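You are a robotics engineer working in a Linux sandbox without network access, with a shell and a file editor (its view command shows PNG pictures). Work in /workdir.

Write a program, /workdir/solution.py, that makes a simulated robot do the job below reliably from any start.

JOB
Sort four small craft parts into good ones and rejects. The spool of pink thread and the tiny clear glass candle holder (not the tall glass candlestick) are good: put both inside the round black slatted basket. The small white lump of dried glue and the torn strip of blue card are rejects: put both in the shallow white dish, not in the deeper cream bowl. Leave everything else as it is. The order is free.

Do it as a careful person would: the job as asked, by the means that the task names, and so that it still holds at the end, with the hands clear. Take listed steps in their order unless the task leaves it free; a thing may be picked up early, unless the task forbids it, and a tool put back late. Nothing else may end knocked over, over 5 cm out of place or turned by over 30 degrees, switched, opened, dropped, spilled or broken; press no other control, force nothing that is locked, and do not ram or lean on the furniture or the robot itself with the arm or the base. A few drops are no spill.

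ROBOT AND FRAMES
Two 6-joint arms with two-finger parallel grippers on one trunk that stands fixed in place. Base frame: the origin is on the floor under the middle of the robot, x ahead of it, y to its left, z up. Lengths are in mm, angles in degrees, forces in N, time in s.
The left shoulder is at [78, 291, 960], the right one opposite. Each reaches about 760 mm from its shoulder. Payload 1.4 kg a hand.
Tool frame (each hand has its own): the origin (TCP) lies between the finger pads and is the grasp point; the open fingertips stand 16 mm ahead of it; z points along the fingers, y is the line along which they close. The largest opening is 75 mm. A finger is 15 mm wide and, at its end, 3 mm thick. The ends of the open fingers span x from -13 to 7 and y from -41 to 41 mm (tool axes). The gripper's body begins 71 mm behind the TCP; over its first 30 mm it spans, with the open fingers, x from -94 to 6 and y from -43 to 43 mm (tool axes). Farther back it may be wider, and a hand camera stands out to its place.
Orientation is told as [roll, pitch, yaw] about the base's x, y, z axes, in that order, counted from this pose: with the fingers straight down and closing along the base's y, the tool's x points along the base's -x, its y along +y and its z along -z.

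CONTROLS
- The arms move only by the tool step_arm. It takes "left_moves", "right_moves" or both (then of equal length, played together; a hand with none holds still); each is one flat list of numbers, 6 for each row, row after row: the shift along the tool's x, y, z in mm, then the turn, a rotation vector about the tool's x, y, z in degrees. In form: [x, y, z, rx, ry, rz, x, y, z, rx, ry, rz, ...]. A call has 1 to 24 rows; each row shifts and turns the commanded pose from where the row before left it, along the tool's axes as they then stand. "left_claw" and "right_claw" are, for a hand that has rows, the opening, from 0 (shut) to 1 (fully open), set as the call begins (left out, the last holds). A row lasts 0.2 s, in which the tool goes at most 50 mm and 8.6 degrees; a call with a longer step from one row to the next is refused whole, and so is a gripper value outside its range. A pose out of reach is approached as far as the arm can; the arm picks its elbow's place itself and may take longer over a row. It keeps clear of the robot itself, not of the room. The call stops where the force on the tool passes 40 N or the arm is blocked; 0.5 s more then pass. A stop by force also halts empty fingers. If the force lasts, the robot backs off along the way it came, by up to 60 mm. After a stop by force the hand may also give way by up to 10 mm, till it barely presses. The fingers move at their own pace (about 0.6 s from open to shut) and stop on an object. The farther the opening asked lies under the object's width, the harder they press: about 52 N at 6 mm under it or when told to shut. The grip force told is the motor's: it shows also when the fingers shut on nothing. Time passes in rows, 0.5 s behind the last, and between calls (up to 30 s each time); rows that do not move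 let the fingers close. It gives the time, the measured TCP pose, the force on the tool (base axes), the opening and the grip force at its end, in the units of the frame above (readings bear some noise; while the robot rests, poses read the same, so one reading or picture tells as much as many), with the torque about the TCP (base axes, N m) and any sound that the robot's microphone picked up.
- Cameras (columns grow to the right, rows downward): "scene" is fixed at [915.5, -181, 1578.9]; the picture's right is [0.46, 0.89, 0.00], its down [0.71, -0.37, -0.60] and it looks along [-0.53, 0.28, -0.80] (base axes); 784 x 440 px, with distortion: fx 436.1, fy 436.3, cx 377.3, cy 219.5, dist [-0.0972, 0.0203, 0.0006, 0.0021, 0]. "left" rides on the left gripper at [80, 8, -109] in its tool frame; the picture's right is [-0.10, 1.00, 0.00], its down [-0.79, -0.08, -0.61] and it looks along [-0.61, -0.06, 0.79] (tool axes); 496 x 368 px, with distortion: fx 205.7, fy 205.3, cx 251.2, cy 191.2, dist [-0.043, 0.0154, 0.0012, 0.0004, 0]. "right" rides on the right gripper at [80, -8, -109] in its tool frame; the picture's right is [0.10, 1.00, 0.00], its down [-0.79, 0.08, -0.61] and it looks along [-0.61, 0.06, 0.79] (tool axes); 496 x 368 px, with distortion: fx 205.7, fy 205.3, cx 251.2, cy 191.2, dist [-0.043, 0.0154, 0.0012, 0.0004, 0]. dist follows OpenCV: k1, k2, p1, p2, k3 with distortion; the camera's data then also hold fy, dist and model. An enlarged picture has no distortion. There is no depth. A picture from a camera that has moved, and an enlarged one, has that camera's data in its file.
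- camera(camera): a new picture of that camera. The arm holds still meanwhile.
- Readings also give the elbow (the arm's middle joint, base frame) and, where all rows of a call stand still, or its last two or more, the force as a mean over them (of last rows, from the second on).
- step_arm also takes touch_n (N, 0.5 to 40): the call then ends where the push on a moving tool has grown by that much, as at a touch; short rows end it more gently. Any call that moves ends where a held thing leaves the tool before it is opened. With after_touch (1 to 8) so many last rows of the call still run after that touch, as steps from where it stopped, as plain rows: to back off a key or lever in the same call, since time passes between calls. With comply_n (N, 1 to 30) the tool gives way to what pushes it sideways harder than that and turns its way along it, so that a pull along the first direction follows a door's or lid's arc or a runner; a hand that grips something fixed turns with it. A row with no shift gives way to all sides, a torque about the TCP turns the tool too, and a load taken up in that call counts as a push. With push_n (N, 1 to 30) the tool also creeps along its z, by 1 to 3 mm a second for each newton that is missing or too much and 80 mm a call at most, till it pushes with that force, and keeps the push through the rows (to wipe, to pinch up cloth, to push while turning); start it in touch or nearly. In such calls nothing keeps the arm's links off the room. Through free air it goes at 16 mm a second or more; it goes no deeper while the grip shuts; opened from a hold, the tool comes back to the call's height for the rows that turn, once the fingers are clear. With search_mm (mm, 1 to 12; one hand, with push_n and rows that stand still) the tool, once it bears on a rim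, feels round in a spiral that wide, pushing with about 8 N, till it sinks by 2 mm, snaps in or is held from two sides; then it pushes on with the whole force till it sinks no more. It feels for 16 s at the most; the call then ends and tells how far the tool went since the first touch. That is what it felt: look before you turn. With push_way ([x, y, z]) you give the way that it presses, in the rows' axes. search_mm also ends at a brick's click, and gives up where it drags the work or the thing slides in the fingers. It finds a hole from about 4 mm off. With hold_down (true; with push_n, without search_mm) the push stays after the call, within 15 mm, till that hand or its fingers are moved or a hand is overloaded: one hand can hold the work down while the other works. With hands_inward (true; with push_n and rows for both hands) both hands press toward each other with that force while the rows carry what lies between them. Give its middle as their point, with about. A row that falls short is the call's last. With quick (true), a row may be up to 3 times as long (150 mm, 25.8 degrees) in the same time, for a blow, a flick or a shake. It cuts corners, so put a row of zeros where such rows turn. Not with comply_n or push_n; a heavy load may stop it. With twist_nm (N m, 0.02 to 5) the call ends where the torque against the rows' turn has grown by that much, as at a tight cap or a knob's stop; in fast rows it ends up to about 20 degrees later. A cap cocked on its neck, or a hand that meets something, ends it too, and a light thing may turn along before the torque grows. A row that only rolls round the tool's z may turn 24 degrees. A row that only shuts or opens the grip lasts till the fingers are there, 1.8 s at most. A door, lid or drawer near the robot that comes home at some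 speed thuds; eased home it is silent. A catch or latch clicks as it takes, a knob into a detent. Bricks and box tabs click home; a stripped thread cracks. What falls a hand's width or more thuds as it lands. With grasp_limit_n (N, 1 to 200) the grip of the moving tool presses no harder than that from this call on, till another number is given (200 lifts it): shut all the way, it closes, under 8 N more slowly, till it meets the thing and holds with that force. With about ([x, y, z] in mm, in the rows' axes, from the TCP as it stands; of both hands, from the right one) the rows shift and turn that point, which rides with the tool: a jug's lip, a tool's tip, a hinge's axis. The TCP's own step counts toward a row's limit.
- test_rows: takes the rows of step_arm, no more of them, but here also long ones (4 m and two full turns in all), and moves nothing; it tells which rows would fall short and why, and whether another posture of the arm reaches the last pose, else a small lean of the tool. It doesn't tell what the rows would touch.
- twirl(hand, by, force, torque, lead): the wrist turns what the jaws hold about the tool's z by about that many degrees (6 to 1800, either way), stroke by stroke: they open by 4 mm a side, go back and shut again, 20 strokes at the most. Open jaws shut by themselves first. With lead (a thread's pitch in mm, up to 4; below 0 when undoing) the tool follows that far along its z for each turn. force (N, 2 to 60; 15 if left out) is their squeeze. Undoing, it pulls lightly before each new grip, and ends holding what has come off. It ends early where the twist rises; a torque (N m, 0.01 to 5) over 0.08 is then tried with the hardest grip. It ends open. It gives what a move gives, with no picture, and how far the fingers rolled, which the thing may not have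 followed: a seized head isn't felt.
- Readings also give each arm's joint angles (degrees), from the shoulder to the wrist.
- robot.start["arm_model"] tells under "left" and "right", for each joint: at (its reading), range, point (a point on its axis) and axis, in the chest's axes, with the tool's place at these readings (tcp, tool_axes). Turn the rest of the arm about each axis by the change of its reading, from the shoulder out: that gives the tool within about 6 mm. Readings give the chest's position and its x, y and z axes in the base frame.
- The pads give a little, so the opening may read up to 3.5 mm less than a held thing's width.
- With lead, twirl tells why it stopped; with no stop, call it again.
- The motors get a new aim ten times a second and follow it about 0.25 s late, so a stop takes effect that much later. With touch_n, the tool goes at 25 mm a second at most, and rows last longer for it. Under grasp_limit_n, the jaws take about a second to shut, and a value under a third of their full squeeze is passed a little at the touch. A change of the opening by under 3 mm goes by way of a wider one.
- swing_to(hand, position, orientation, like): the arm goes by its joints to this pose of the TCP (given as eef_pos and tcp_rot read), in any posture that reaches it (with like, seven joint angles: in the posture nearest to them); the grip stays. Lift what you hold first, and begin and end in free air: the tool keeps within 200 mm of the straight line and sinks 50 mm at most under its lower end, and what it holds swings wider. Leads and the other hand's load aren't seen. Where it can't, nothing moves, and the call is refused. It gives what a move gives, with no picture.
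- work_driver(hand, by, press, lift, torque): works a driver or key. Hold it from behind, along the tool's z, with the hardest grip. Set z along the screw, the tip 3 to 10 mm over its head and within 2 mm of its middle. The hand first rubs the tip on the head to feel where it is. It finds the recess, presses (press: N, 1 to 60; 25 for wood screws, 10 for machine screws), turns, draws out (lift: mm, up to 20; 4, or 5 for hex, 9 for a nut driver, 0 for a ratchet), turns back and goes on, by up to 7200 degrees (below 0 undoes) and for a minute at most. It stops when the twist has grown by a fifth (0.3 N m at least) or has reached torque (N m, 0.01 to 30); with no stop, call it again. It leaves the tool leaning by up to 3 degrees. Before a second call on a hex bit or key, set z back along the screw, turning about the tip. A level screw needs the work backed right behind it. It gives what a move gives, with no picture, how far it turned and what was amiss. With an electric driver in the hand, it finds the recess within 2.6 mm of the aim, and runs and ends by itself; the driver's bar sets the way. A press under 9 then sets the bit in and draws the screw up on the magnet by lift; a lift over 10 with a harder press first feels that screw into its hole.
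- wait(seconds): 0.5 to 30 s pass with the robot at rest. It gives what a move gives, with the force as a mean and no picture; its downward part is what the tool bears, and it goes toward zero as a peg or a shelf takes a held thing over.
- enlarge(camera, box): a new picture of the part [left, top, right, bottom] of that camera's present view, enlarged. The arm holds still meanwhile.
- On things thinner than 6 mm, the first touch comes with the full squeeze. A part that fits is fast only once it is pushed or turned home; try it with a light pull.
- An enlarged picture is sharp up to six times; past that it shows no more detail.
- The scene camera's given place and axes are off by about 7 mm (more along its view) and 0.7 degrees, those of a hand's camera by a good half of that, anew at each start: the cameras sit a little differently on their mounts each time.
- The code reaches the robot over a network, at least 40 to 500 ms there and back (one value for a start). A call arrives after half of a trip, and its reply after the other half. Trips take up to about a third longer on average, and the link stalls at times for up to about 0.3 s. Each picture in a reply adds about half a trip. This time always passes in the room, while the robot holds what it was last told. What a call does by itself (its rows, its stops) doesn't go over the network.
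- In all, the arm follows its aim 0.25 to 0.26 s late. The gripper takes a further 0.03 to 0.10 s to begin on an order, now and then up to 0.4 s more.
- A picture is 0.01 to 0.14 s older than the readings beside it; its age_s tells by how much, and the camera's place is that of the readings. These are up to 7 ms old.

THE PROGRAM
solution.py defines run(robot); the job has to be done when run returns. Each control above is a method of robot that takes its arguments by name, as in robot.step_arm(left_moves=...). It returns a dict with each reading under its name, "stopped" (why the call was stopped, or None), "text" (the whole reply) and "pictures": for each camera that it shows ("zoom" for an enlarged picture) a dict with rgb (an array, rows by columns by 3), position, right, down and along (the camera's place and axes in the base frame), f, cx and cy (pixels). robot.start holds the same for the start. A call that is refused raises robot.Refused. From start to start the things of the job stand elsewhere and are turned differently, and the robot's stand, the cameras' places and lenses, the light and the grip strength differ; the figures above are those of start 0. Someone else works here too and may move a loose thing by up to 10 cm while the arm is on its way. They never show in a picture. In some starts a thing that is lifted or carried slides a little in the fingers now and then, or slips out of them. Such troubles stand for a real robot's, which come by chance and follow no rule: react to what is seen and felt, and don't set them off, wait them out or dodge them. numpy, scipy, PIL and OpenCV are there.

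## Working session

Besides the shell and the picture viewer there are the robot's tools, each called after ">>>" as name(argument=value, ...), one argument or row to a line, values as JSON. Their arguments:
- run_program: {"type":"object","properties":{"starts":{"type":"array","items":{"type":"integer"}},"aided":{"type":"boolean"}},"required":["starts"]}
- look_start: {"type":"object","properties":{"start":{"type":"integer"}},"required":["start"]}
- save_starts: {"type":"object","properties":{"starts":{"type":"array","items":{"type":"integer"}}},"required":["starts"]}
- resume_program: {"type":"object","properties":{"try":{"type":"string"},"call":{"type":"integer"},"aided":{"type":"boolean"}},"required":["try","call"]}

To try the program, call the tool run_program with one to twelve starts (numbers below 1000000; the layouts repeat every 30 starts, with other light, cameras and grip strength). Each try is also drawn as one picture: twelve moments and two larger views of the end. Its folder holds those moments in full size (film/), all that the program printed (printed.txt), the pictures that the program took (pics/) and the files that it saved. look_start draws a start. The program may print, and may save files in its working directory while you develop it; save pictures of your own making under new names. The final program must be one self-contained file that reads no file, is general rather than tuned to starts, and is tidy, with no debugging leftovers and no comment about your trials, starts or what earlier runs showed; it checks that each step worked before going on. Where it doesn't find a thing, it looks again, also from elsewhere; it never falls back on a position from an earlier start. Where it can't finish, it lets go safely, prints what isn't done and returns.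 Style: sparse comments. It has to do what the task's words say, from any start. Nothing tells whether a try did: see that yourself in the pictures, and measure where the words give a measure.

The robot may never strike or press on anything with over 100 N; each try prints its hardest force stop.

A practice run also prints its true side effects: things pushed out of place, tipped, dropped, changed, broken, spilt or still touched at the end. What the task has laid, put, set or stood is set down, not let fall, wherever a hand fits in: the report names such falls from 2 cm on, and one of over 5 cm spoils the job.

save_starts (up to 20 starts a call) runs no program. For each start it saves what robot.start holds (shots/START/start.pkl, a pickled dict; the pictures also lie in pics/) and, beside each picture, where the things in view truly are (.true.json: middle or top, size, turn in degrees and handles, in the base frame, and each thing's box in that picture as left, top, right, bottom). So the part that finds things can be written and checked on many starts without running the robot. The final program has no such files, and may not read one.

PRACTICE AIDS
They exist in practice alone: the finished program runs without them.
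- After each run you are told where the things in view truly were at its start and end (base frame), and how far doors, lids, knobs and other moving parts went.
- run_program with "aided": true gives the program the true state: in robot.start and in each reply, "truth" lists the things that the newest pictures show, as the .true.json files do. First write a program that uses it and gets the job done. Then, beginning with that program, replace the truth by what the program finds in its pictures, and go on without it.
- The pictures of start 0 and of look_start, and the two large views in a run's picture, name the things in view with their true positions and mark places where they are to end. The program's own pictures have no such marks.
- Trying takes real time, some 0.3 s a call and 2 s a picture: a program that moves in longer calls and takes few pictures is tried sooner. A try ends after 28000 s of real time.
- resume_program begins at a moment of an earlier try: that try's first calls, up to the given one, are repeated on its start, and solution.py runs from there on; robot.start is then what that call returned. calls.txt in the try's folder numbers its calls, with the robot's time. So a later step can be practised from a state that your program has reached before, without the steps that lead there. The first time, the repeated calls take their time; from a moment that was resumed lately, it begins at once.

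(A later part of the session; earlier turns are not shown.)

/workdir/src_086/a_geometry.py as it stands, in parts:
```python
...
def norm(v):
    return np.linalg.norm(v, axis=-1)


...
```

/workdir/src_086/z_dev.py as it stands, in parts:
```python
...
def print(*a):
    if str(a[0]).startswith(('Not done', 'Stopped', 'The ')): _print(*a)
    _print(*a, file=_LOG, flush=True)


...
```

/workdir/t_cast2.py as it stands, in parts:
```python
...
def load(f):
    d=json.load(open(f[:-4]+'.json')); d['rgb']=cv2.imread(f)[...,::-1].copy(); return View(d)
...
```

```bash
cd /workdir && sed -n 1017,1497p solution.py
```

```text
class Job:
    def __init__(self, robot):
        self.robot, self.arm = robot, Arm(robot, "right")
        self.things, self.released, self.handled, self.sorted = {}, {}, set(), set()
        self.mounts, self.registered, self.mistaken = [], False, []
        self.failed = {kind: [] for kind in GOALS}
        self.held = self.load = self.source = None
        self.returned, self.drawn_from = [], []
        self.inward, self.edge = find_edge(View(robot.start["pictures"]["scene"]))
        out, left = grid(np.arange(0, 900, 4), np.arange(-150, 900, 4))
        spots = np.column_stack([out, left, 0 * out])
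        spots = spots[(norm(spots) > 250) & (np.abs(bearing(spots) - 35) < 45)]
        self.spots = spots + [*self.arm.base[:2], TABLE]
        table = self.within(self.arm.base, REACH["dish"])
        self.gains = {camera: white_balance(View(picture), table[table @ self.inward > self.edge + 30])
                      for camera, picture in robot.start["pictures"].items()}

    def within(self, centre, radius):
        return self.spots[norm((self.spots - centre)[:, :2]) < radius]

    def margin(self, part):
        return part.at @ self.inward - self.edge

    def obstacles(self, but=None):
        return [thing for thing in self.things.values() if thing is not but]

    def outline(self):
        """Points of the hand and its load, in the tool's frame."""
        return np.vstack([hand_points(self.arm.gap)] + ([] if self.load is None else [self.load]))

    def covering(self, p, R):
        """The convex bodies of the hand and its load at that pose."""
        gap = self.arm.gap
        bodies = [finger_points(gap, -1), finger_points(gap, 1), body_points(gap)]
        return [carried(p, R, body) for body in bodies + ([] if self.load is None else [self.load])]

    def picture(self, camera):
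        return View(self.robot.camera(camera=camera)["pictures"][camera], self.gains[camera])

    def scene(self):
        return self.picture("scene").without([carried(*self.arm.pose(), hand_points(self.arm.gap))], 5)

    def enlarge(self, camera, view, points):
        uv = view.project(points)
        half = min(np.max(np.ptp(uv, axis=0) / view.size), 1) * view.size / 2
        middle = np.clip((uv.min(0) + uv.max(0)) / 2, half, view.size - half)
        box = [int(v) for v in (*(middle - half), *(middle + half))]
        return view.enlarged(self.robot.enlarge(camera=camera, box=box)["pictures"]["zoom"])

    def look(self):
        """A picture of the hand camera, placed on the map by the containers; this also places the arm."""
        arm = self.arm
        p, R = arm.reading()
        view = self.picture("right")
        if arm.gap > FULL_GAP - 1:
            mount, match = fit_mount(view, p, R)
            if match > 0.7:
                self.mounts.append(mount)
        if self.mounts:
            view.position += R @ np.median(self.mounts, axis=0)
        view = view.without(self.covering(p, R), 3).moved(p, arm.twist, arm.shift)
        containers = [self.things[kind] for kind in WALLS if kind in self.things]
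        turning, shifting, sliding = (1.5, [3.5] * 3, 1.5) if self.registered else (3, [14, 14, 6], 4)
        pivot = arm.pose()[0]
        twist, shift, slides, match = fit_containers(view, pivot, containers, [turning] * 3 + shifting + [sliding] * 4)
        matched = [container.kind for container, share in zip(containers, match) if share > 0.75]
        if matched:
            arm.twist, arm.shift = rotvec(turn(twist) @ turn(arm.twist)), arm.shift + shift
            view = view.moved(pivot, twist, shift)
            for container, slide in zip(containers, slides):
                container.at += slide
            self.registered |= len(matched) == len(WALLS)
        self.follow(view, [kind for kind in WALLS if kind not in matched])
        return view, matched

    def follow(self, view, kinds=WALLS, slack=15):
        """Finds containers that are unknown or have been moved by more than the slack, and gives their kinds."""
        changed = set()
        for kind in kinds:
            old = self.things.get(kind)
            spots = self.within(old.at, 130) if old else self.within(self.arm.base, REACH[kind])
            found = find_container(view, kind, spots)
            if found and not (old and norm(found.at - old.at) < slack):
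                self.things[kind] = found
                changed.add(kind)
                for part in self.sorted & set(self.things):
                    if GOALS[part] == kind:
                        self.things[part].at += found.at - old.at
        return changed

    def masked(self, view, kind):
        """The view without what could be taken for that part."""
        hidden = {"basket", GOALS[kind]} | self.sorted
        return view.without([thing.points() for name, thing in self.things.items() if name in hidden], 3)

    def sight(self, view, kind, spots):
        found = find_parts(self.masked(view, kind), kind, spots, kind in self.handled)
        return [part for part in found if part.score > LEAST_SCORE[kind]]

    def note(self, parts):
        for part in parts:
            if part.kind not in self.things or part.score > self.things[part.kind].score:
                self.things[part.kind] = part

    def survey(self, kinds):
        """Looks for the parts all over the table, in enlarged pictures of the scene camera."""
        whole = self.scene()
        self.follow(whole)
        area = [*self.arm.base[:2], TABLE] + np.vstack([r * level(np.arange(5, 70, 5)) for r in (330, 720)])
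        low, high = (np.clip(f(whole.project(area), axis=0), 0, whole.size) for f in (np.min, np.max))
        tile = whole.size / 3.2
        counts = np.ceil((high - low - 25) / (tile - 25)).astype(int)
        for corner in zip(*grid(*(np.linspace(a, max(b, 0), n) for a, b, n in zip(low, high - tile, counts)))):
            box = [int(v) for v in (*corner, *np.minimum(corner + tile, whole.size))]
            view = whole.enlarged(self.robot.enlarge(camera="scene", box=box)["pictures"]["zoom"])
            for kind in kinds:
                self.note(part for part in self.sight(view, kind, self.within(self.arm.base, REACH["part"]))
                          if not any(wrong.kind == kind and norm(wrong.at - part.at) < 20 for wrong in self.mistaken))

    def travel(self, p, R):
        pace = 35 if self.load is None else 20
        return self.arm.play(route(self.arm, (p, R), self.outline(), self.obstacles(), pace))

    def look_over(self, target):
        heading = bearing(target - self.arm.base)
        self.travel(*self.arm.above(target - 100 * level(heading), attitude(heading, 20), 170))
        view, _ = self.look()
        for kind in set(GOALS) - set(self.things) - self.sorted:
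            self.note(self.sight(view, kind, self.within(self.arm.base, REACH["part"])))
        return view

    def search(self, kind):
        """Looks for a thing from the scene camera and then from all over the table."""
        if kind not in self.things:
            self.survey([kind] if kind in GOALS else [])
        for radius, heading in STATIONS:
            if kind not in self.things:
                self.look_over([*self.arm.base[:2], TABLE] + radius * level(heading))
        return kind in self.things

    def spot(self, kind):
        """Places the part anew by the hand camera; false if it is nowhere near."""
        view, _ = self.look()
        old = self.things.pop(kind)
        close = self.enlarge("right", view, old.points(revolve([(55, 0), (45, 40)])))
        part = match_part(close if kind == "spool" else self.masked(close, kind), old, kind in self.handled)
        if part.score > SHADED_SCORE[kind] and norm(part.at - old.at) < 25:
            self.note([part])
        else:
            self.mistaken.append(old)
        if part.score < LEAST_SCORE[kind] or kind not in self.things:
            self.note(self.sight(view, kind, self.within(old.at, 140)))
        if kind in self.things:
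            part, dish = self.things[kind], self.things["dish"]
            part.at[2] = dish.surface(part.at) if dish.holds(part) else TABLE
        return kind in self.things

    def approach(self, kind):
        """Comes down over the part in two steps, looking for it at each; gives the pose to grip it in, or None."""
        arm, last, low = self.arm, None, False
        for _ in range(8):
            part = self.things[kind]
            plan = plan_grasp(arm, part, self.obstacles(part), self.things[GOALS[kind]], self.failed[kind], last)
            if plan is None:
                return None
            p, R, gap = plan
            if last is None or not alike(last, (p, R)):
                self.travel(*arm.above(p, R, HIGH_LOOK))
                low = False
            elif low:
                return p, R
            else:
                arm.grip(gap)
                arm.steer(*arm.above(p, R, LOW_LOOK))
                low = True
            last = p, R
            if not self.spot(kind):
                return None

    def holding(self):
        if self.held is None:
            return False
        by_flap = self.held == "card" and not self.arm.dropped  # a flap is too thin to show in the opening
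        return (by_flap or WIDTH[self.held][0] < self.arm.gap) and self.arm.gap < WIDTH[self.held][1]

    def let_go(self, gap, height):
        """Opens the fingers and draws them off upward."""
        arm = self.arm
        self.held = self.load = None
        arm.grip(gap, 3)
        arm.move(*arm.above(*arm.pose(), height), pace=10)
        arm.grip(FULL_GAP, 3)

    def straddle(self, kind, p, R):
        """Sets the fingertips on the table around a low part, moved along the line of sight if its height was off."""
        arm = self.arm
        line = self.things[kind].at - (p + LOW_LOOK * UP + R @ CAMERA)
        slide = line * np.clip(arm.land(), -7, 7) / line[2]
        if norm(slide[:2]) > 3.5:
            self.things[kind].at += slide
            arm.move(*arm.above(*arm.pose(), 15), pace=8)
            arm.descend(p + slide, R, (8, 1))
            arm.land()
        if arm.squeeze(WIDTH[kind][1] + 2, WIDTH[kind][1] + 3.5, 14):
            arm.land()

    def pinch(self):
        """Closes the fingers lightly on the card, and harder only while their drag on the table holds them back."""
        for force in SQUEEZE["card"] * np.array([1, 2, 3]):
            self.arm.grip(CARD_SLOPE - 1.5, 4, grasp_limit_n=float(force))
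            if self.arm.gap < CARD_FOOT[1]:
                break

    def feel_card(self):
        """Finds a hold on the folded card: not its slopes but its feet or, if it lies on its side, the upper flap."""
        arm, clear, ground = self.arm, WIDTH["card"][1] + 2, self.arm.pose()[0][2]
        self.pinch()
        for _ in range(2):
            if CARD_SLOPE < arm.gap < CARD_FOOT[0]:
                arm.grip(clear, 4)
                arm.land()
                self.pinch()
        if not CARD_SLOPE < arm.gap < CARD_FOOT[1]:
            for gap, height in ((clear, 3), (4, 8)):  # any lower, a fingertip can wedge in the fold
                arm.grip(gap, 5)
                arm.ease(ground + height)

    def lift(self, part):
        """Takes up the gripped part, first drawing it out from under the rim of a container."""
        arm = self.arm
        p, R = arm.pose()
        self.load = (part.points() - p) @ R
        for container in (self.things[kind] for kind in WALLS):
            under = WALLS[container.kind][1][0] + 3 - norm((part.points() - container.at)[:, :2]).min()
            if under > 0 and not container.holds(part):
                p, R = arm.commanded()
                arm.move(p + (under + 20) * level(bearing(part.at - container.at)), R, pace=3)
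        p, R = self.source = arm.pose()
        drift = 45 * self.inward  # what slips near the edge is to land on the table
        passed = np.vstack([carried(p + share * (drift + 50 * UP), R, self.outline()) for share in (0.2, 0.5, 1)])
        if self.margin(part) > 55 or clearance(passed, self.obstacles()) < 12:
            drift = -R[:, 2] * [30, 30, 0]
        arm.move(*arm.above(p + drift, R, 50), pace=4)
        arm.rest()

    def reach_in(self, p, R):
        """Brings the shut fingers down to the pose; false if they are held up."""
        self.travel(*self.arm.above(p, R, HIGH_LOOK))
        self.look()
        self.arm.grip(0, 4)
        return self.arm.descend(p, R, (LOW_LOOK, 18, 1))

    def shove(self, kind):
        """Slides a part that the fingers can't get around into the open."""
        arm = self.arm
        self.look_over(self.things[kind].at)
        part = self.things[kind] if self.spot(kind) else None
        if plan := part and plan_shove(arm, part, self.obstacles(part), self.things[GOALS[kind]]):
            if self.reach_in(*plan[:2]):
                self.handled.add(kind)
                arm.land()
                p, R = arm.commanded()
                arm.move(p + plan[2], R, pace=4)
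            self.let_go(0, 60)

    def sweep(self, plan):
        """Carries out a stroke, if there is one, keeping the fingertips at their height on the way."""
        if plan:
            p, R, shift = plan
            if self.reach_in(p, R):
                self.arm.move(p + 4 * UP, R, pace=4)
                for share in np.arange(1, 9) / 8:
                    self.arm.steer(p + share * shift, R, pace=4)
            self.let_go(0, 60)

    def pick(self, kind):
        arm = self.arm
        pose = self.approach(kind)
        if pose and kind == "card" and self.margin(card := self.things[kind]) < 30:
            self.sweep(plan_fetch(arm, card, self.inward, self.obstacles(card)))
            card.at += 25 * self.inward
            pose = self.approach(kind)
        if pose and arm.descend(*pose, (18, 1)):
            self.handled.add(kind)
            self.released.pop(kind, None)
            if kind in LOW_PARTS:
                self.straddle(kind, *pose)
            if kind == "card":
                self.feel_card()
            arm.squeeze(0, WIDTH[kind][1], SQUEEZE[kind])
            self.held, arm.dropped = kind, False
            if self.holding():
                self.lift(self.things.pop(kind))
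            if self.holding():
                return True
        self.failed[kind].append(arm.pose()[1])
        self.let_go(OPENING[kind], 60)
        if pose is None and kind in self.things:
            self.shove(kind)
        return False

    def lower(self, p, R, lift, slack):
        """Lowers the load to the pose; false if something is in the way or a container has been moved."""
        to_rim, inside = (lift - 15, lift - 35), [height for height in (48, 25, 12, 0) if height < lift - 40]
        return all(self.arm.descend(p + 1.5 * UP, R, heights, slack) and not self.follow(self.scene())
                   for heights in (to_rim, inside))

    def settle(self, goal):
        """Takes up what is left of the drop into the basket, till the load or the fingers rest lightly on it."""
        arm = self.arm
        drop = carried(*arm.pose(), self.load)[:, 2].min() - goal.surface(goal.at)
        room = clearance(carried(*arm.pose(), hand_points(arm.gap)), self.obstacles(goal))
        if goal.kind == "basket" and (depth := min(drop, room, 18)) > 4:
            p, R = arm.commanded()
            arm.move(p - depth * UP, R, pace=3)

    def draw_basket(self):
        """Hooks the load behind the rim of a basket that is too far off and draws it closer; true if it has moved."""
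        arm, basket = self.arm, self.things["basket"]
        offset = arm.offset(basket)
        if norm(offset) < BASKET_RANGE or any(norm(basket.at - at) > 8 for at in self.drawn_from):
            return False

        def plan():
            return plan_hook(arm, self.load, self.source[1], basket, self.obstacles(basket))

        if (pose := plan()) and self.travel(*arm.above(*pose, 50)) and "basket" in self.look()[1] and (pose := plan()):
            self.drawn_from.append(basket.at.copy())
            if arm.descend(*pose, (25, 8, 0)):
                p, R = arm.commanded()
                stroke = min(DRAW, norm(offset) - BASKET_RANGE + 22)
                for back in (stroke, stroke - 8):  # the hand sinks as it is drawn in
                    arm.move(p - back * offset / norm(offset) + 4 * UP, R, pace=3)
            arm.move(*arm.above(*arm.pose(), 50), pace=8)
            self.follow(self.scene(), ["basket"], 8)
        return self.things["basket"] is not basket

    def hover(self, kind, gap, blocked):
        """Carries the load over its goal and looks at that; gives the pose to let go in and the height over it."""
        arm, goal = self.arm, self.things[GOALS[kind]]

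        def plan(earlier=None):
            return plan_release(arm, self.load, self.source[1], gap, goal, self.obstacles(), blocked, earlier)

        first = plan()
        if first is None:
            return None
        p, R, parameters = first
        lift = max(TABLE + WALLS[goal.kind][1][1] + 40 - carried(p, R, self.load)[:, 2].min(), 50)
        if self.travel(*arm.above(p, R, lift)):
            if goal.kind not in self.look()[1]:
                self.follow(self.scene())
            if self.things[goal.kind] is goal and (final := plan(parameters)):
                return *final[:2], lift

    def place(self, kind):
        """Sets the held part down in its goal, or else back where it came from."""
        arm = self.arm
        gap, blocked = arm.gap + 10, []
        for slack in (9, 13, 16, 19, 19, 19):
            if GOALS[kind] == "basket" and self.draw_basket():
                continue
            goal, pose = self.things[GOALS[kind]], self.hover(kind, gap, blocked)
            arm.rest()
            if pose and self.holding():
                if self.lower(*pose, slack):
                    if self.holding():
                        p, R = arm.pose()
                        self.released[kind] = Thing(kind, carried(p, R, self.load).mean(0), bearing(R[:, 1]) - 90)
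                        self.settle(goal)
                    return self.let_go(gap, pose[2] + 15)
                if self.things[goal.kind] is goal:
                    blocked.append(carried(*pose[:2], self.load).mean(0))
                arm.move(*arm.above(*arm.pose(), 40), pace=10)
            if not self.holding():
                break
        self.put_back()

    def put_back(self):
        if self.load is not None and self.holding():
            self.returned.append(self.held)
            self.travel(*self.arm.above(*self.source, 60))
            self.arm.descend(*self.source, (35, 18, 1))
        self.let_go(self.arm.gap + 12, 60)

    def withdraw(self):
        if norm((self.arm.pose()[0] - self.arm.base)[:2]) > 250:
            self.travel(*self.arm.tucked())
        self.arm.park()

    def shows_in_goal(self, camera, view, kind):
        goal = self.things[GOALS[kind]]
        if kind == "card":
            view = view.without([self.things["basket"].points()], 3)
        close = self.enlarge(camera, view, goal.points(revolve([(100, 24)]) if kind == "card" else None))
        if part := find_inside(close, kind, goal):
            self.things[kind] = part
        return part is not None

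    def inspect(self, kinds):
        """Those of the parts that are seen in their goals once the arm is out of the way."""
        self.withdraw()
        whole = self.scene()
        in_view = self.follow(whole, slack=0)
        return {kind for kind in sorted(kinds) if GOALS[kind] in in_view and self.shows_in_goal("scene", whole, kind)}

    def peer(self, kind):
        """Looks into the goal from close by; true if the part is there."""
        return self.shows_in_goal("right", self.look_over(self.things[GOALS[kind]].at), kind)

    def arrived(self, kind):
        """Whether the part is seen in its goal; a card with one end on the rim is swept in on the way."""
        for sweeps_left in (2, 1, 0):
            self.things.pop(kind, None)
            if not (self.inspect([kind]) or kind in self.released and self.peer(kind)):
                return False
            part = self.things[kind]
            if part.over_rim is None or not sweeps_left:
                return True
            self.sweep(plan_sweep(self.arm, self.things["dish"], part.over_rim, self.obstacles(part)))

    def account_for(self, kind):
        """Whether a part that is nowhere on the table has got into its goal. Only the card always shows there."""
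        if kind not in self.released or kind == "card":
            return kind in self.handled and self.peer(kind)
        print(f"The {kind} was let go in the {GOALS[kind]}, but could not be made out there.")
        self.things[kind] = self.released[kind]
        return True

    def sort(self, kind):
        """Brings one part to its goal; true once it is there."""
        for _ in range(3):
            if self.returned.count(kind) > 2:
                break
            if not self.search(kind):
                return self.account_for(kind)
            if self.pick(kind):
                self.place(kind)
            if self.arrived(kind):
                return True
        return False

    def review(self):
        """Takes back as sorted whatever no camera shows in its goal and is found on the table after all."""
        certain = self.inspect(self.sorted) & set(self.released)
        doubtful = {kind for kind in sorted(self.sorted - certain) if not self.peer(kind)}
        if doubtful:
            self.withdraw()
            earlier = {kind: self.things.pop(kind) for kind in doubtful}
            self.survey(doubtful)
            self.sorted -= doubtful & set(self.things)
            self.things = earlier | self.things

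    def work(self):
        self.survey(GOALS)
        Arm(self.robot, "left").park()
        if not all(self.search(kind) for kind in WALLS):
            return
        middle = np.mean([self.things[kind].at for kind in WALLS], axis=0)
        self.look_over(middle - 60 * level(bearing(middle - self.arm.base)))
        for _ in range(4):
            for kind in GOALS:
                if kind not in self.sorted and self.sort(kind):
                    self.sorted.add(kind)
            self.mistaken = [wrong for wrong in self.mistaken if wrong.kind in self.sorted]
            self.review()
            if len(self.sorted) == len(GOALS):
                break


def run(robot):
    job = Job(robot)
    try:
        job.work()
    except robot.Refused as refusal:
        print(f"Stopped by a refused call: {refusal}")
        job.put_back()
    job.withdraw()
    for kind, goal in GOALS.items():
        if kind not in job.sorted:
            print(f"Not done: the {kind} is not in the {goal}.")
```

```bash
cd /workdir && python3 - <<'E'
import cv2,numpy as np,json
d='runs/088_start5111/pics/'
ims=[]
for n in ['042_right','046_scene','050_scene','061_scene','062_zoom']:
    im=cv2.imread(d+n+'.png'); j=json.load(open(d+n+'.json')); print(n,im.shape,j.get('position'))
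    ims.append(im)
f=cv2.imread('runs/088_start5111/film/03_71s.png');print(f.shape)
def crop(im):
    h,w=im.shape[:2]; s=w/784
    return cv2.resize(im[int(110*s):int(310*s),int(210*s):int(430*s)],(440,400),interpolation=cv2.INTER_CUBIC)
row1=np.hstack([cv2.resize(ims[0],(440,400)),crop(ims[1]),crop(ims[2])])
row2=np.hstack([crop(f),crop(ims[3]),cv2.resize(ims[4],(440,400))])
cv2.imwrite('o.png',np.vstack([row1,row2]))
E
```

```text
042_right (368, 496, 3) [596.5, -77.2, 864.0]
046_scene (440, 784, 3) [523.3, 463.0, 1636.4]
050_scene (440, 784, 3) [523.3, 463.0, 1636.4]
061_scene (440, 784, 3) [523.3, 463.0, 1636.4]
062_zoom (443, 784, 3) [523.3, 463.0, 1636.4]
(400, 640, 3)
```

View /workdir/o.png

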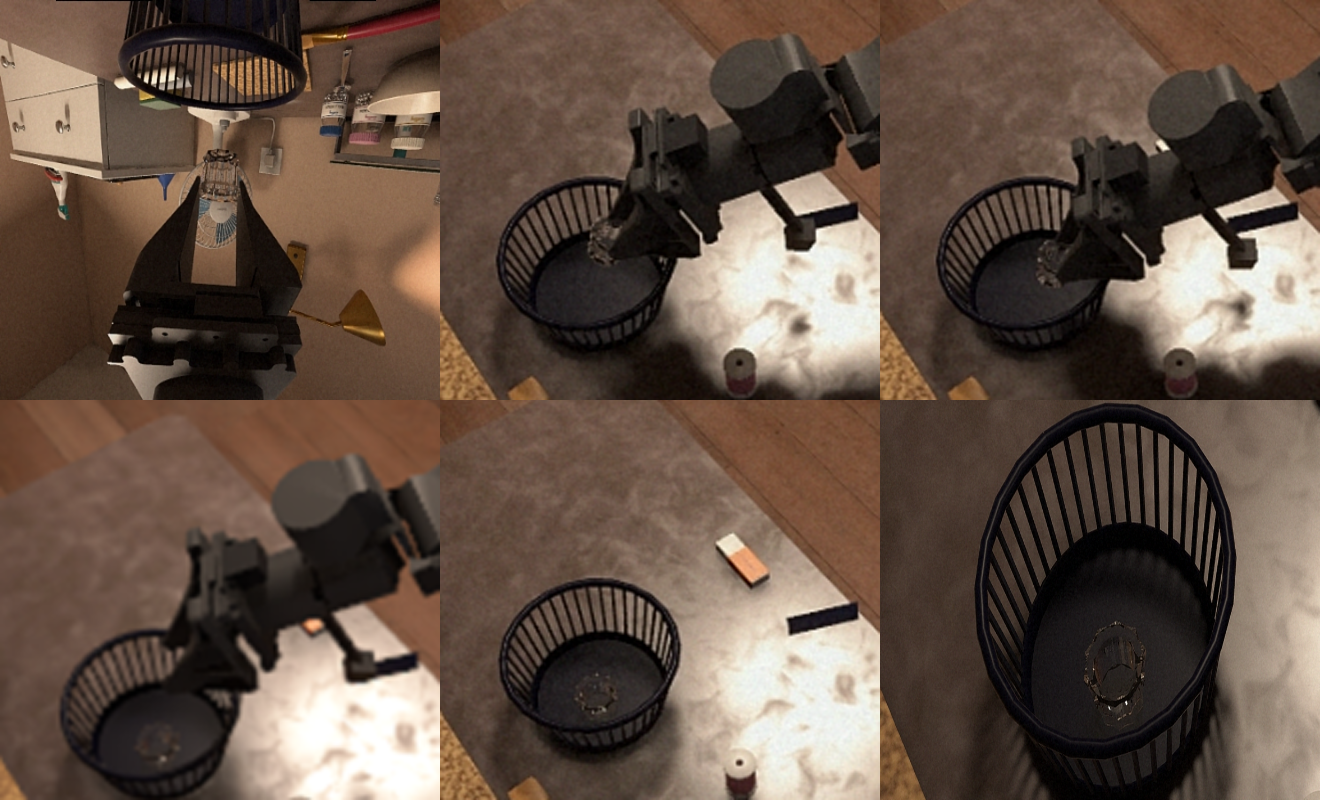

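```bash
cd /workdir && python3 - <<'E'
import pickle,glob,json,numpy as np,os
seen={}
for d in sorted(glob.glob('shots/*'),key=lambda s:int(s.split('/')[-1])):
    n=int(d.split('/')[-1])
    s=pickle.load(open(d+'/start.pkl','rb'))
    foot=s['arm_model']['right']['point'][0]; base=np.array(s['chest position'])+[foot[0],foot[1],0]
    for f in glob.glob(d+'/**/*scene*.true.json',recursive=True):
        t=json.load(open(f))
        items=t if isinstance(t,list) else t.get('things',t)
        for it in (items if isinstance(items,list) else [dict(v,name=k) for k,v in items.items()]):
            if 'basket' in it.get('name',''):
                seen.setdefault(n%30,[]).append((n,round(float(np.linalg.norm((np.array(it['middle'])-base)[:2])))))
for k,v in sorted(seen.items(),key=lambda kv:-kv[1][0][1]): print(k,v)
print(base)
E
```

```text
Traceback (most recent call last):
  File "<stdin>", line 12, in <module>
KeyError: 'middle'
```

```bash
cd /workdir && python3 - <<'E'
import pickle,glob,json,numpy as np,os
seen={}
for d in sorted(glob.glob('shots/*'),key=lambda s:int(s.split('/')[-1])):
    n=int(d.split('/')[-1])
    s=pickle.load(open(d+'/start.pkl','rb'))
    foot=s['arm_model']['right']['point'][0]; base=np.array(s['chest position'])+[foot[0],foot[1],0]
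    for f in glob.glob(d+'/**/*scene*.true.json',recursive=True):
        t=json.load(open(f))
        items=t if isinstance(t,list) else t.get('things',t)
        for it in (items if isinstance(items,list) else [dict(v,name=k) for k,v in items.items()]):
            if it.get('name','')=='round slatted basket' and 'middle' in it:
                seen.setdefault(n%30,[]).append((n,round(float(np.linalg.norm((np.array(it['middle'])-base)[:2])))))
for k,v in sorted(seen.items(),key=lambda kv:-kv[1][0][1]): print(k,v)
print(base)
E
```

```text
[  60.1 -299.9  960.2]
```

```bash
cd /workdir && ls shots | tr '\n' ' '; f=$(ls shots/*/pics/*scene*.true.json | head -1); echo $f; head -c 1500 $f
```

```text
0 1 10 100 101 102 103 104 105 106 107 108 109 11 110 111 112 113 114 115 116 117 118 119 12 120 121 122 123 124 125 126 127 128 129 13 130 131 132 133 134 139 14 15 16 169 17 18 19 199 2 20 21 22 229 23 24 25 259 26 27 28 29 3 30 31 32 33 34 35 36 37 38 39 4 409 5 5020 5029 6 600 601 602 603 604 605 606 607 608 609 610 611 612 613 614 615 616 7 8 9 shots/0/pics/000_scene.true.json
{"time_s": 0.0, "things": [{"name": "thread spool", "centre": [414.0, 54.0, 771.0], "size": [28.0, 28.0, 43.0], "yaw": 78.0, "tilt": 0, "foot_top_z": [750.0, 793.0], "box": [363, 231, 375, 252]}, {"name": "round slatted basket", "centre": [659.0, 2.0, 788.0], "size": [161.0, 161.0, 76.0], "yaw": -45.0, "tilt": 0, "foot_top_z": [750.0, 826.0], "box": [359, 298, 446, 381]}, {"name": "small glass candle holder", "centre": [361.0, 30.0, 764.0], "size": [32.0, 30.0, 28.0], "yaw": 104.0, "tilt": 0, "foot_top_z": [750.0, 778.0], "box": [341, 221, 358, 240]}, {"name": "dried glue wad", "centre": [292.0, 131.0, 756.0], "size": [34.0, 40.0, 20.0], "yaw": -29.0, "tilt": 19, "foot_top_z": [738.0, 774.0], "box":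 [365, 189, 384, 203]}, {"name": "trinket dish", "centre": [542.0, 111.0, 762.0], "size": [110.0, 110.0, 24.0], "yaw": -141.0, "tilt": 0, "foot_top_z": [750.0, 774.0], "box": [394, 254, 446, 300]}, {"name": "torn card scrap", "centre": [452.0, -44.0, 759.0], "size": [69.0, 18.0, 18.0], "yaw": 53.0, "tilt": 0, "foot_top_z": [750.0, 767.0], "box": [320, 272, 352, 283]}, {"name": "ring light", "centre": [514.0, 321.0, 955.0], "size": [109.0, 158.0, 411.0], "yaw": -45.0, "tilt": 0, "foot_top_z": [750.0, 1161.0], "box": [471, 80, 579, 251]}, {"name": "ring light key", "centre": [493.0, 309.0, 772.0], "handles": [[493.0, 309.0, 774.0]], "moves": "slides", "axis": [0.0, 0.0, -1.0], "now": -0.0, "shut_open": [0.0, 2.0], "box": [479, 223, 486, 229]}, {"name": "eraser", "centre": [553.0, -16
```

```bash
cd /workdir && python3 - <<'E'
import pickle,glob,json,numpy as np,os
seen={}
for d in sorted(glob.glob('shots/*'),key=lambda s:int(s.split('/')[-1])):
    n=int(d.split('/')[-1])
    s=pickle.load(open(d+'/start.pkl','rb'))
    foot=s['arm_model']['right']['point'][0]; base=np.array(s['chest position'])+[foot[0],foot[1],0]
    for f in glob.glob(d+'/pics/*scene*.true.json'):
        for it in json.load(open(f))['things']:
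            if it['name']=='round slatted basket':
                seen.setdefault(n%30,[]).append((n,round(float(np.linalg.norm((np.array(it['centre'])-base)[:2])))))
for k,v in sorted(seen.items(),key=lambda kv:-kv[1][0][1])[:12]: print(k,v)
E
```

```text
29 [(29, 766), (119, 766)]
24 [(24, 755), (114, 755)]
11 [(11, 754), (101, 754), (131, 754), (611, 754)]
22 [(22, 754), (112, 754)]
28 [(28, 754), (118, 754)]
19 [(19, 735), (109, 735), (139, 735), (169, 735), (199, 735), (229, 735), (259, 735), (409, 735), (5029, 735)]
21 [(21, 715), (111, 715)]
8 [(8, 712), (38, 712), (128, 712), (608, 712)]
9 [(9, 709), (39, 708), (129, 709), (609, 709)]
27 [(27, 709), (117, 709)]
23 [(23, 708), (113, 709)]
16 [(16, 704), (106, 704), (616, 704)]
```

>>> run_program(
  starts=[5122,5124,5128,5129,5141,5152,5154,5158,5159,5171],
)

```text
start 5122: the program ran to its end; ended at 364 s after 183 calls; force stops 0; side effects: small glass candle holder was let fall 3 cm into its place; picture: runs/089_start5122/film.png
truly, at the start (base frame, mm): thread spool middle [641.0, 18.0, 771.0], turned 64.0 degrees; round slatted basket middle [765.0, -34.0, 788.0], turned -45.0 degrees; small glass candle holder middle [651.0, -110.0, 764.0], turned 67.0 degrees; dried glue wad middle [392.0, 60.0, 756.0], turned -11.0 degrees; trinket dish middle [545.0, 69.0, 762.0], turned -31.0 degrees; torn card scrap middle [514.0, -33.0, 759.0], turned -54.0 degrees; ring light middle [620.0, 286.0, 955.0], turned -45.0 degrees; ring light key middle [599.0, 274.0, 772.0], slid to -0.0 (shut 0.0, open 2.0)
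truly, at the end (base frame, mm): thread spool middle [749.0, -53.0, 775.0], turned 67.0 degrees; round slatted basket middle [762.0, -37.0, 788.0], turned -41.0 degrees; small glass candle holder middle [758.0, -20.0, 768.0], turned 59.0 degrees; dried glue wad middle [534.0, 60.0, 764.0], turned -72.0 degrees; trinket dish middle [545.0, 69.0, 762.0], turned -31.0 degrees; torn card scrap middle [554.0, 76.0, 770.0], turned 133.0 degrees; glue dish middle [247.0, 719.0, 763.0], turned -26.0 degrees; glued vase middle [361.0, 613.0, 802.0], turned -45.0 degrees; flat glue brush middle [93.0, 810.0, 756.0], turned -53.0 degrees; silver glitter jar lid middle [239.0, 834.0, 866.0], turned -45.0 degrees; shallow plastic tub middle [380.0, 633.0, 777.0], turned -28.0 degrees; silver glitter jar middle [239.0, 834.0, 811.0], turned -45.0 degrees; glue bottle lid middle [166.0, 894.0, 861.0], turned 105.0 degrees
truly, parts that move: ring light key slides from 0 (shut) to 2 (open) mm: -0 at the start, -0 to -0 on the way, -0 at the end

start 5124: the program ran to its end; ended at 380 s after 211 calls; force stops 0; side effects: small glass candle holder was let fall 3 cm into its place; picture: runs/089_start5124/film.png
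truly, at the start (base frame, mm): thread spool middle [682.0, 11.0, 771.0], turned -100.0 degrees; round slatted basket middle [793.0, -120.0, 788.0], turned 146.0 degrees; small glass candle holder middle [453.0, 50.0, 764.0], turned -142.0 degrees; dried glue wad middle [428.0, 150.0, 756.0], turned -149.0 degrees; trinket dish middle [617.0, 115.0, 762.0], turned -45.0 degrees; torn card scrap middle [595.0, -64.0, 759.0], turned 15.0 degrees; ring light middle [620.0, 286.0, 955.0], turned -45.0 degrees; eraser middle [659.0, -196.0, 756.0], turned -45.0 degrees
truly, at the end (base frame, mm): thread spool middle [808.0, -128.0, 768.0], turned -54.0 degrees; round slatted basket middle [792.0, -121.0, 788.0], turned 147.0 degrees; small glass candle holder middle [783.0, -112.0, 768.0], turned -178.0 degrees; dried glue wad middle [603.0, 120.0, 767.0], turned -80.0 degrees; trinket dish middle [617.0, 115.0, 762.0], turned -45.0 degrees; torn card scrap middle [619.0, 113.0, 769.0], turned 35.0 degrees; glued vase middle [361.0, 613.0, 802.0], turned -45.0 degrees; shallow plastic tub middle [379.0, 633.0, 777.0], turned -28.0 degrees
truly, parts that move: ring light key slides from 0 (shut) to 2 (open) mm: -0 at the start, -0 to -0 on the way, -0 at the end
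The glass was let go in the basket, but could not be made out there.
The spool was let go in the basket, but could not be made out there.

start 5128: the program ran to its end; ended at 297 s after 174 calls; force stops 0; side effects: none; picture: runs/089_start5128/film.png
truly, at the start (base frame, mm): thread spool middle [574.0, -119.0, 771.0], turned 121.0 degrees; round slatted basket middle [765.0, -33.0, 788.0], turned -45.0 degrees; small glass candle holder middle [649.0, -120.0, 764.0], turned -139.0 degrees; dried glue wad middle [505.0, -78.0, 756.0], turned -38.0 degrees; trinket dish middle [632.0, 88.0, 762.0], turned 35.0 degrees; torn card scrap middle [527.0, 28.0, 759.0], turned 42.0 degrees; ring light middle [620.0, 286.0, 955.0], turned -45.0 degrees; ring light key middle [599.0, 274.0, 772.0], slid to -0.0 (shut 0.0, open 2.0); eraser middle [659.0, -196.0, 756.0], turned -45.0 degrees
truly, at the end (base frame, mm): thread spool middle [780.0, -99.0, 768.0], turned -97.0 degrees; round slatted basket middle [811.0, -113.0, 788.0], turned -47.0 degrees; small glass candle holder middle [817.0, -124.0, 768.0], turned -131.0 degrees; dried glue wad middle [617.0, 96.0, 764.0], turned -53.0 degrees; trinket dish middle [632.0, 87.0, 762.0], turned 34.0 degrees; torn card scrap middle [636.0, 82.0, 769.0], turned 43.0 degrees; glue dish middle [246.0, 719.0, 763.0], turned -26.0 degrees; glued vase middle [361.0, 613.0, 802.0], turned -45.0 degrees; shallow plastic tub middle [379.0, 633.0, 777.0], turned -28.0 degrees
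truly, parts that move: ring light key slides from 0 (shut) to 2 (open) mm: -0 at the start, -0 to -0 on the way, -0 at the end

start 5129: the program ran to its end; ended at 315 s after 172 calls; force stops 0; side effects: none; picture: runs/089_start5129/film.png
truly, at the start (base frame, mm): thread spool middle [621.0, -82.0, 771.0], turned -31.0 degrees; round slatted basket middle [803.0, -115.0, 788.0], turned -164.0 degrees; small glass candle holder middle [485.0, 115.0, 764.0], turned -129.0 degrees; dried glue wad middle [363.0, 153.0, 756.0], turned 24.0 degrees; trinket dish middle [597.0, 35.0, 762.0], turned -121.0 degrees; torn card scrap middle [534.0, -57.0, 759.0], turned 149.0 degrees; ring light middle [585.0, 321.0, 955.0], turned -45.0 degrees
truly, at the end (base frame, mm): thread spool middle [798.0, -148.0, 768.0], turned 167.0 degrees; round slatted basket middle [799.0, -119.0, 788.0], turned -163.0 degrees; small glass candle holder middle [796.0, -108.0, 768.0], turned -169.0 degrees; dried glue wad middle [584.0, 47.0, 764.0], turned 75.0 degrees; trinket dish middle [597.0, 35.0, 762.0], turned -121.0 degrees; torn card scrap middle [600.0, 31.0, 769.0], turned -150.0 degrees; glued vase middle [325.0, 648.0, 802.0], turned -45.0 degrees; glue dish middle [211.0, 754.0, 763.0], turned -26.0 degrees; shallow plastic tub middle [344.0, 668.0, 777.0], turned -28.0 degrees; flat glue brush middle [57.0, 845.0, 756.0], turned -53.0 degrees; silver glitter jar lid middle [204.0, 870.0, 866.0], turned -45.0 degrees; silver glitter jar middle [204.0, 870.0, 811.0], turned -45.0 degrees
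truly, parts that move: ring light key slides from 0 (shut) to 2 (open) mm: -0 at the start, -0 to -0 on the way, -0 at the end

start 5141: the program ran to its end; ended at 277 s after 151 calls; force stops 0; side effects: small glass candle holder was let fall 3 cm into its place; picture: runs/089_start5141/film.png
truly, at the start (base frame, mm): thread spool middle [622.0, 39.0, 771.0], turned 33.0 degrees; round slatted basket middle [765.0, -34.0, 788.0], turned -45.0 degrees; small glass candle holder middle [624.0, -76.0, 764.0], turned -144.0 degrees; dried glue wad middle [435.0, 13.0, 756.0], turned 150.0 degrees; trinket dish middle [509.0, 113.0, 762.0], turned 11.0 degrees; torn card scrap middle [574.0, -142.0, 759.0], turned 24.0 degrees; ring light middle [620.0, 286.0, 955.0], turned -45.0 degrees; ring light key middle [599.0, 274.0, 772.0], slid to -0.0 (shut 0.0, open 2.0)
truly, at the end (base frame, mm): thread spool middle [765.0, -75.0, 768.0], turned 107.0 degrees; round slatted basket middle [764.0, -38.0, 788.0], turned -41.0 degrees; small glass candle holder middle [759.0, -22.0, 768.0], turned -153.0 degrees; dried glue wad middle [500.0, 95.0, 767.0], turned 91.0 degrees; trinket dish middle [509.0, 113.0, 762.0], turned 11.0 degrees; torn card scrap middle [511.0, 116.0, 768.0], turned -37.0 degrees; glue dish middle [247.0, 719.0, 763.0], turned -26.0 degrees; glued vase middle [361.0, 613.0, 802.0], turned -45.0 degrees; flat glue brush middle [93.0, 810.0, 756.0], turned -53.0 degrees; silver glitter jar lid middle [239.0, 834.0, 866.0], turned -45.0 degrees; shallow plastic tub middle [380.0, 633.0, 777.0], turned -28.0 degrees; silver glitter jar middle [239.0, 834.0, 811.0], turned -45.0 degrees; glue bottle lid middle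 [166.0, 894.0, 861.0], turned 105.0 degrees; plastic offcut middle [164.0, 851.0, 751.0], turned -38.0 degrees
truly, parts that move: ring light key slides from 0 (shut) to 2 (open) mm: -0 at the start, -0 to -0 on the way, -0 at the end

start 5152: the program ran to its end; ended at 434 s after 263 calls; force stops 0; side effects: small glass candle holder was let fall 4 cm into its place; picture: runs/089_start5152/film.png
truly, at the start (base frame, mm): thread spool middle [641.0, 18.0, 771.0], turned 64.0 degrees; round slatted basket middle [765.0, -33.0, 788.0], turned -45.0 degrees; small glass candle holder middle [651.0, -109.0, 764.0], turned 67.0 degrees; dried glue wad middle [392.0, 60.0, 756.0], turned -11.0 degrees; trinket dish middle [545.0, 69.0, 762.0], turned -31.0 degrees; torn card scrap middle [514.0, -33.0, 759.0], turned -54.0 degrees; ring light middle [620.0, 286.0, 955.0], turned -45.0 degrees; ring light key middle [599.0, 274.0, 772.0], slid to -0.0 (shut 0.0, open 2.0)
truly, at the end (base frame, mm): thread spool middle [802.0, -44.0, 768.0], turned 60.0 degrees; round slatted basket middle [792.0, -30.0, 788.0], turned -49.0 degrees; small glass candle holder middle [773.0, -21.0, 768.0], turned 59.0 degrees; dried glue wad middle [557.0, 71.0, 764.0], turned -6.0 degrees; trinket dish middle [544.0, 69.0, 762.0], turned -31.0 degrees; torn card scrap middle [534.0, 63.0, 773.0], turned -51.0 degrees; glue dish middle [246.0, 719.0, 763.0], turned -26.0 degrees; glued vase middle [361.0, 613.0, 802.0], turned -45.0 degrees; flat glue brush middle [93.0, 810.0, 756.0], turned -53.0 degrees; silver glitter jar lid middle [239.0, 834.0, 866.0], turned -45.0 degrees; shallow plastic tub middle [379.0, 633.0, 777.0], turned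 -28.0 degrees; silver glitter jar middle [239.0, 834.0, 811.0], turned -45.0 degrees; glue bottle lid middle [166.0, 894.0, 861.0], turned 105.0 degrees
truly, parts that move: ring light key slides from 0 (shut) to 2 (open) mm: -0 at the start, -0 to -0 on the way, -0 at the end

start 5154: the program ran to its end; ended at 322 s after 178 calls; force stops 0; side effects: thread spool was let fall 3 cm into its place; small glass candle holder was let fall 3 cm into its place; picture: runs/089_start5154/film.png
truly, at the start (base frame, mm): thread spool middle [682.0, 11.0, 771.0], turned -100.0 degrees; round slatted basket middle [793.0, -120.0, 788.0], turned 146.0 degrees; small glass candle holder middle [453.0, 50.0, 764.0], turned -142.0 degrees; dried glue wad middle [428.0, 150.0, 756.0], turned -149.0 degrees; trinket dish middle [617.0, 115.0, 762.0], turned -45.0 degrees; torn card scrap middle [595.0, -65.0, 759.0], turned 15.0 degrees; ring light middle [620.0, 286.0, 955.0], turned -45.0 degrees
truly, at the end (base frame, mm): thread spool middle [748.0, -125.0, 775.0], turned -110.0 degrees; round slatted basket middle [790.0, -125.0, 788.0], turned 148.0 degrees; small glass candle holder middle [794.0, -136.0, 768.0], turned -171.0 degrees; dried glue wad middle [619.0, 93.0, 765.0], turned 95.0 degrees; trinket dish middle [617.0, 115.0, 762.0], turned -45.0 degrees; torn card scrap middle [616.0, 117.0, 767.0], turned 29.0 degrees; glue dish middle [247.0, 719.0, 763.0], turned -26.0 degrees; glued vase middle [361.0, 613.0, 802.0], turned -45.0 degrees; flat glue brush middle [93.0, 810.0, 756.0], turned -53.0 degrees; silver glitter jar lid middle [239.0, 834.0, 866.0], turned -45.0 degrees; shallow plastic tub middle [380.0,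 633.0, 777.0], turned -28.0 degrees; silver glitter jar middle [239.0, 834.0, 811.0], turned -45.0 degrees; glue bottle lid middle [166.0, 894.0, 861.0], turned 105.0 degrees; plastic offcut middle [164.0, 851.0, 751.0], turned -38.0 degrees
truly, parts that move: ring light key slides from 0 (shut) to 2 (open) mm: -0 at the start, -0 to -0 on the way, -0 at the end

start 5158: the program ran to its end; ended at 330 s after 198 calls; force stops 0; side effects: small glass candle holder was let fall 2 cm into its place; picture: runs/089_start5158/film.png
truly, at the start (base frame, mm): thread spool middle [574.0, -119.0, 771.0], turned 121.0 degrees; round slatted basket middle [765.0, -33.0, 788.0], turned -45.0 degrees; small glass candle holder middle [649.0, -120.0, 764.0], turned -139.0 degrees; dried glue wad middle [505.0, -78.0, 756.0], turned -38.0 degrees; trinket dish middle [632.0, 88.0, 762.0], turned 35.0 degrees; torn card scrap middle [527.0, 28.0, 759.0], turned 42.0 degrees; ring light middle [620.0, 286.0, 955.0], turned -45.0 degrees; eraser middle [659.0, -196.0, 756.0], turned -45.0 degrees
truly, at the end (base frame, mm): thread spool middle [735.0, -38.0, 775.0], turned 118.0 degrees; round slatted basket middle [758.0, -32.0, 788.0], turned -49.0 degrees; small glass candle holder middle [764.0, -45.0, 768.0], turned -124.0 degrees; dried glue wad middle [621.0, 96.0, 764.0], turned -66.0 degrees; trinket dish middle [633.0, 88.0, 762.0], turned 35.0 degrees; torn card scrap middle [642.0, 78.0, 772.0], turned 31.0 degrees; glued vase middle [361.0, 613.0, 802.0], turned -45.0 degrees; shallow plastic tub middle [379.0, 633.0, 777.0], turned -28.0 degrees
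truly, parts that move: ring light key slides from 0 (shut) to 2 (open) mm: -0 at the start, -0 to -0 on the way, -0 at the end
The spool was let go in the basket, but could not be made out there.

start 5159: the program ran to its end; ended at 309 s after 151 calls; force stops 0; side effects: none; picture: runs/089_start5159/film.png
truly, at the start (base frame, mm): thread spool middle [621.0, -82.0, 771.0], turned -31.0 degrees; round slatted basket middle [803.0, -115.0, 788.0], turned -164.0 degrees; small glass candle holder middle [485.0, 115.0, 764.0], turned -129.0 degrees; dried glue wad middle [363.0, 153.0, 756.0], turned 24.0 degrees; trinket dish middle [597.0, 36.0, 762.0], turned -121.0 degrees; torn card scrap middle [534.0, -57.0, 759.0], turned 149.0 degrees; ring light middle [585.0, 321.0, 955.0], turned -45.0 degrees; ring light key middle [563.0, 309.0, 772.0], slid to -0.0 (shut 0.0, open 2.0); eraser middle [624.0, -161.0, 756.0], turned -45.0 degrees
truly, at the end (base frame, mm): thread spool middle [767.0, -117.0, 768.0], turned -99.0 degrees; round slatted basket middle [800.0, -120.0, 788.0], turned -163.0 degrees; small glass candle holder middle [809.0, -132.0, 768.0], turned -171.0 degrees; dried glue wad middle [585.0, 48.0, 766.0], turned -76.0 degrees; trinket dish middle [597.0, 36.0, 762.0], turned -121.0 degrees; torn card scrap middle [598.0, 32.0, 769.0], turned -143.0 degrees; glued vase middle [325.0, 648.0, 802.0], turned -45.0 degrees; glue dish middle [211.0, 755.0, 763.0], turned -26.0 degrees; shallow plastic tub middle [344.0, 668.0, 777.0], turned -28.0 degrees; flat glue brush middle [57.0, 845.0, 756.0], turned -53.0 degrees; silver glitter jar lid middle [203.0, 870.0, 866.0], turned -45.0 degrees; silver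 glitter jar middle [203.0, 870.0, 811.0], turned -45.0 degrees
truly, parts that move: ring light key slides from 0 (shut) to 2 (open) mm: -0 at the start, -0 to -0 on the way, -0 at the end

start 5171: the program ran to its end; ended at 301 s after 175 calls; force stops 0; side effects: thread spool was let fall 2 cm into its place; small glass candle holder was let fall 4 cm into its place; picture: runs/089_start5171/film.png
truly, at the start (base frame, mm): thread spool middle [622.0, 39.0, 771.0], turned 33.0 degrees; round slatted basket middle [765.0, -33.0, 788.0], turned -45.0 degrees; small glass candle holder middle [624.0, -75.0, 764.0], turned -144.0 degrees; dried glue wad middle [435.0, 13.0, 756.0], turned 150.0 degrees; trinket dish middle [509.0, 113.0, 762.0], turned 11.0 degrees; torn card scrap middle [574.0, -141.0, 759.0], turned 24.0 degrees; ring light middle [620.0, 286.0, 955.0], turned -45.0 degrees; ring light key middle [599.0, 274.0, 772.0], slid to -0.0 (shut 0.0, open 2.0)
truly, at the end (base frame, mm): thread spool middle [734.0, -56.0, 772.0], turned -30.0 degrees; round slatted basket middle [763.0, -36.0, 788.0], turned -42.0 degrees; small glass candle holder middle [760.0, -24.0, 768.0], turned -150.0 degrees; dried glue wad middle [527.0, 105.0, 764.0], turned 159.0 degrees; trinket dish middle [509.0, 112.0, 762.0], turned 10.0 degrees; torn card scrap middle [502.0, 118.0, 770.0], turned 47.0 degrees; glued vase middle [361.0, 613.0, 802.0], turned -45.0 degrees; shallow plastic tub middle [379.0, 633.0, 777.0], turned -28.0 degrees
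truly, parts that move: ring light key slides from 0 (shut) to 2 (open) mm: -0 at the start, -0 to -0 on the way, -0 at the end
```

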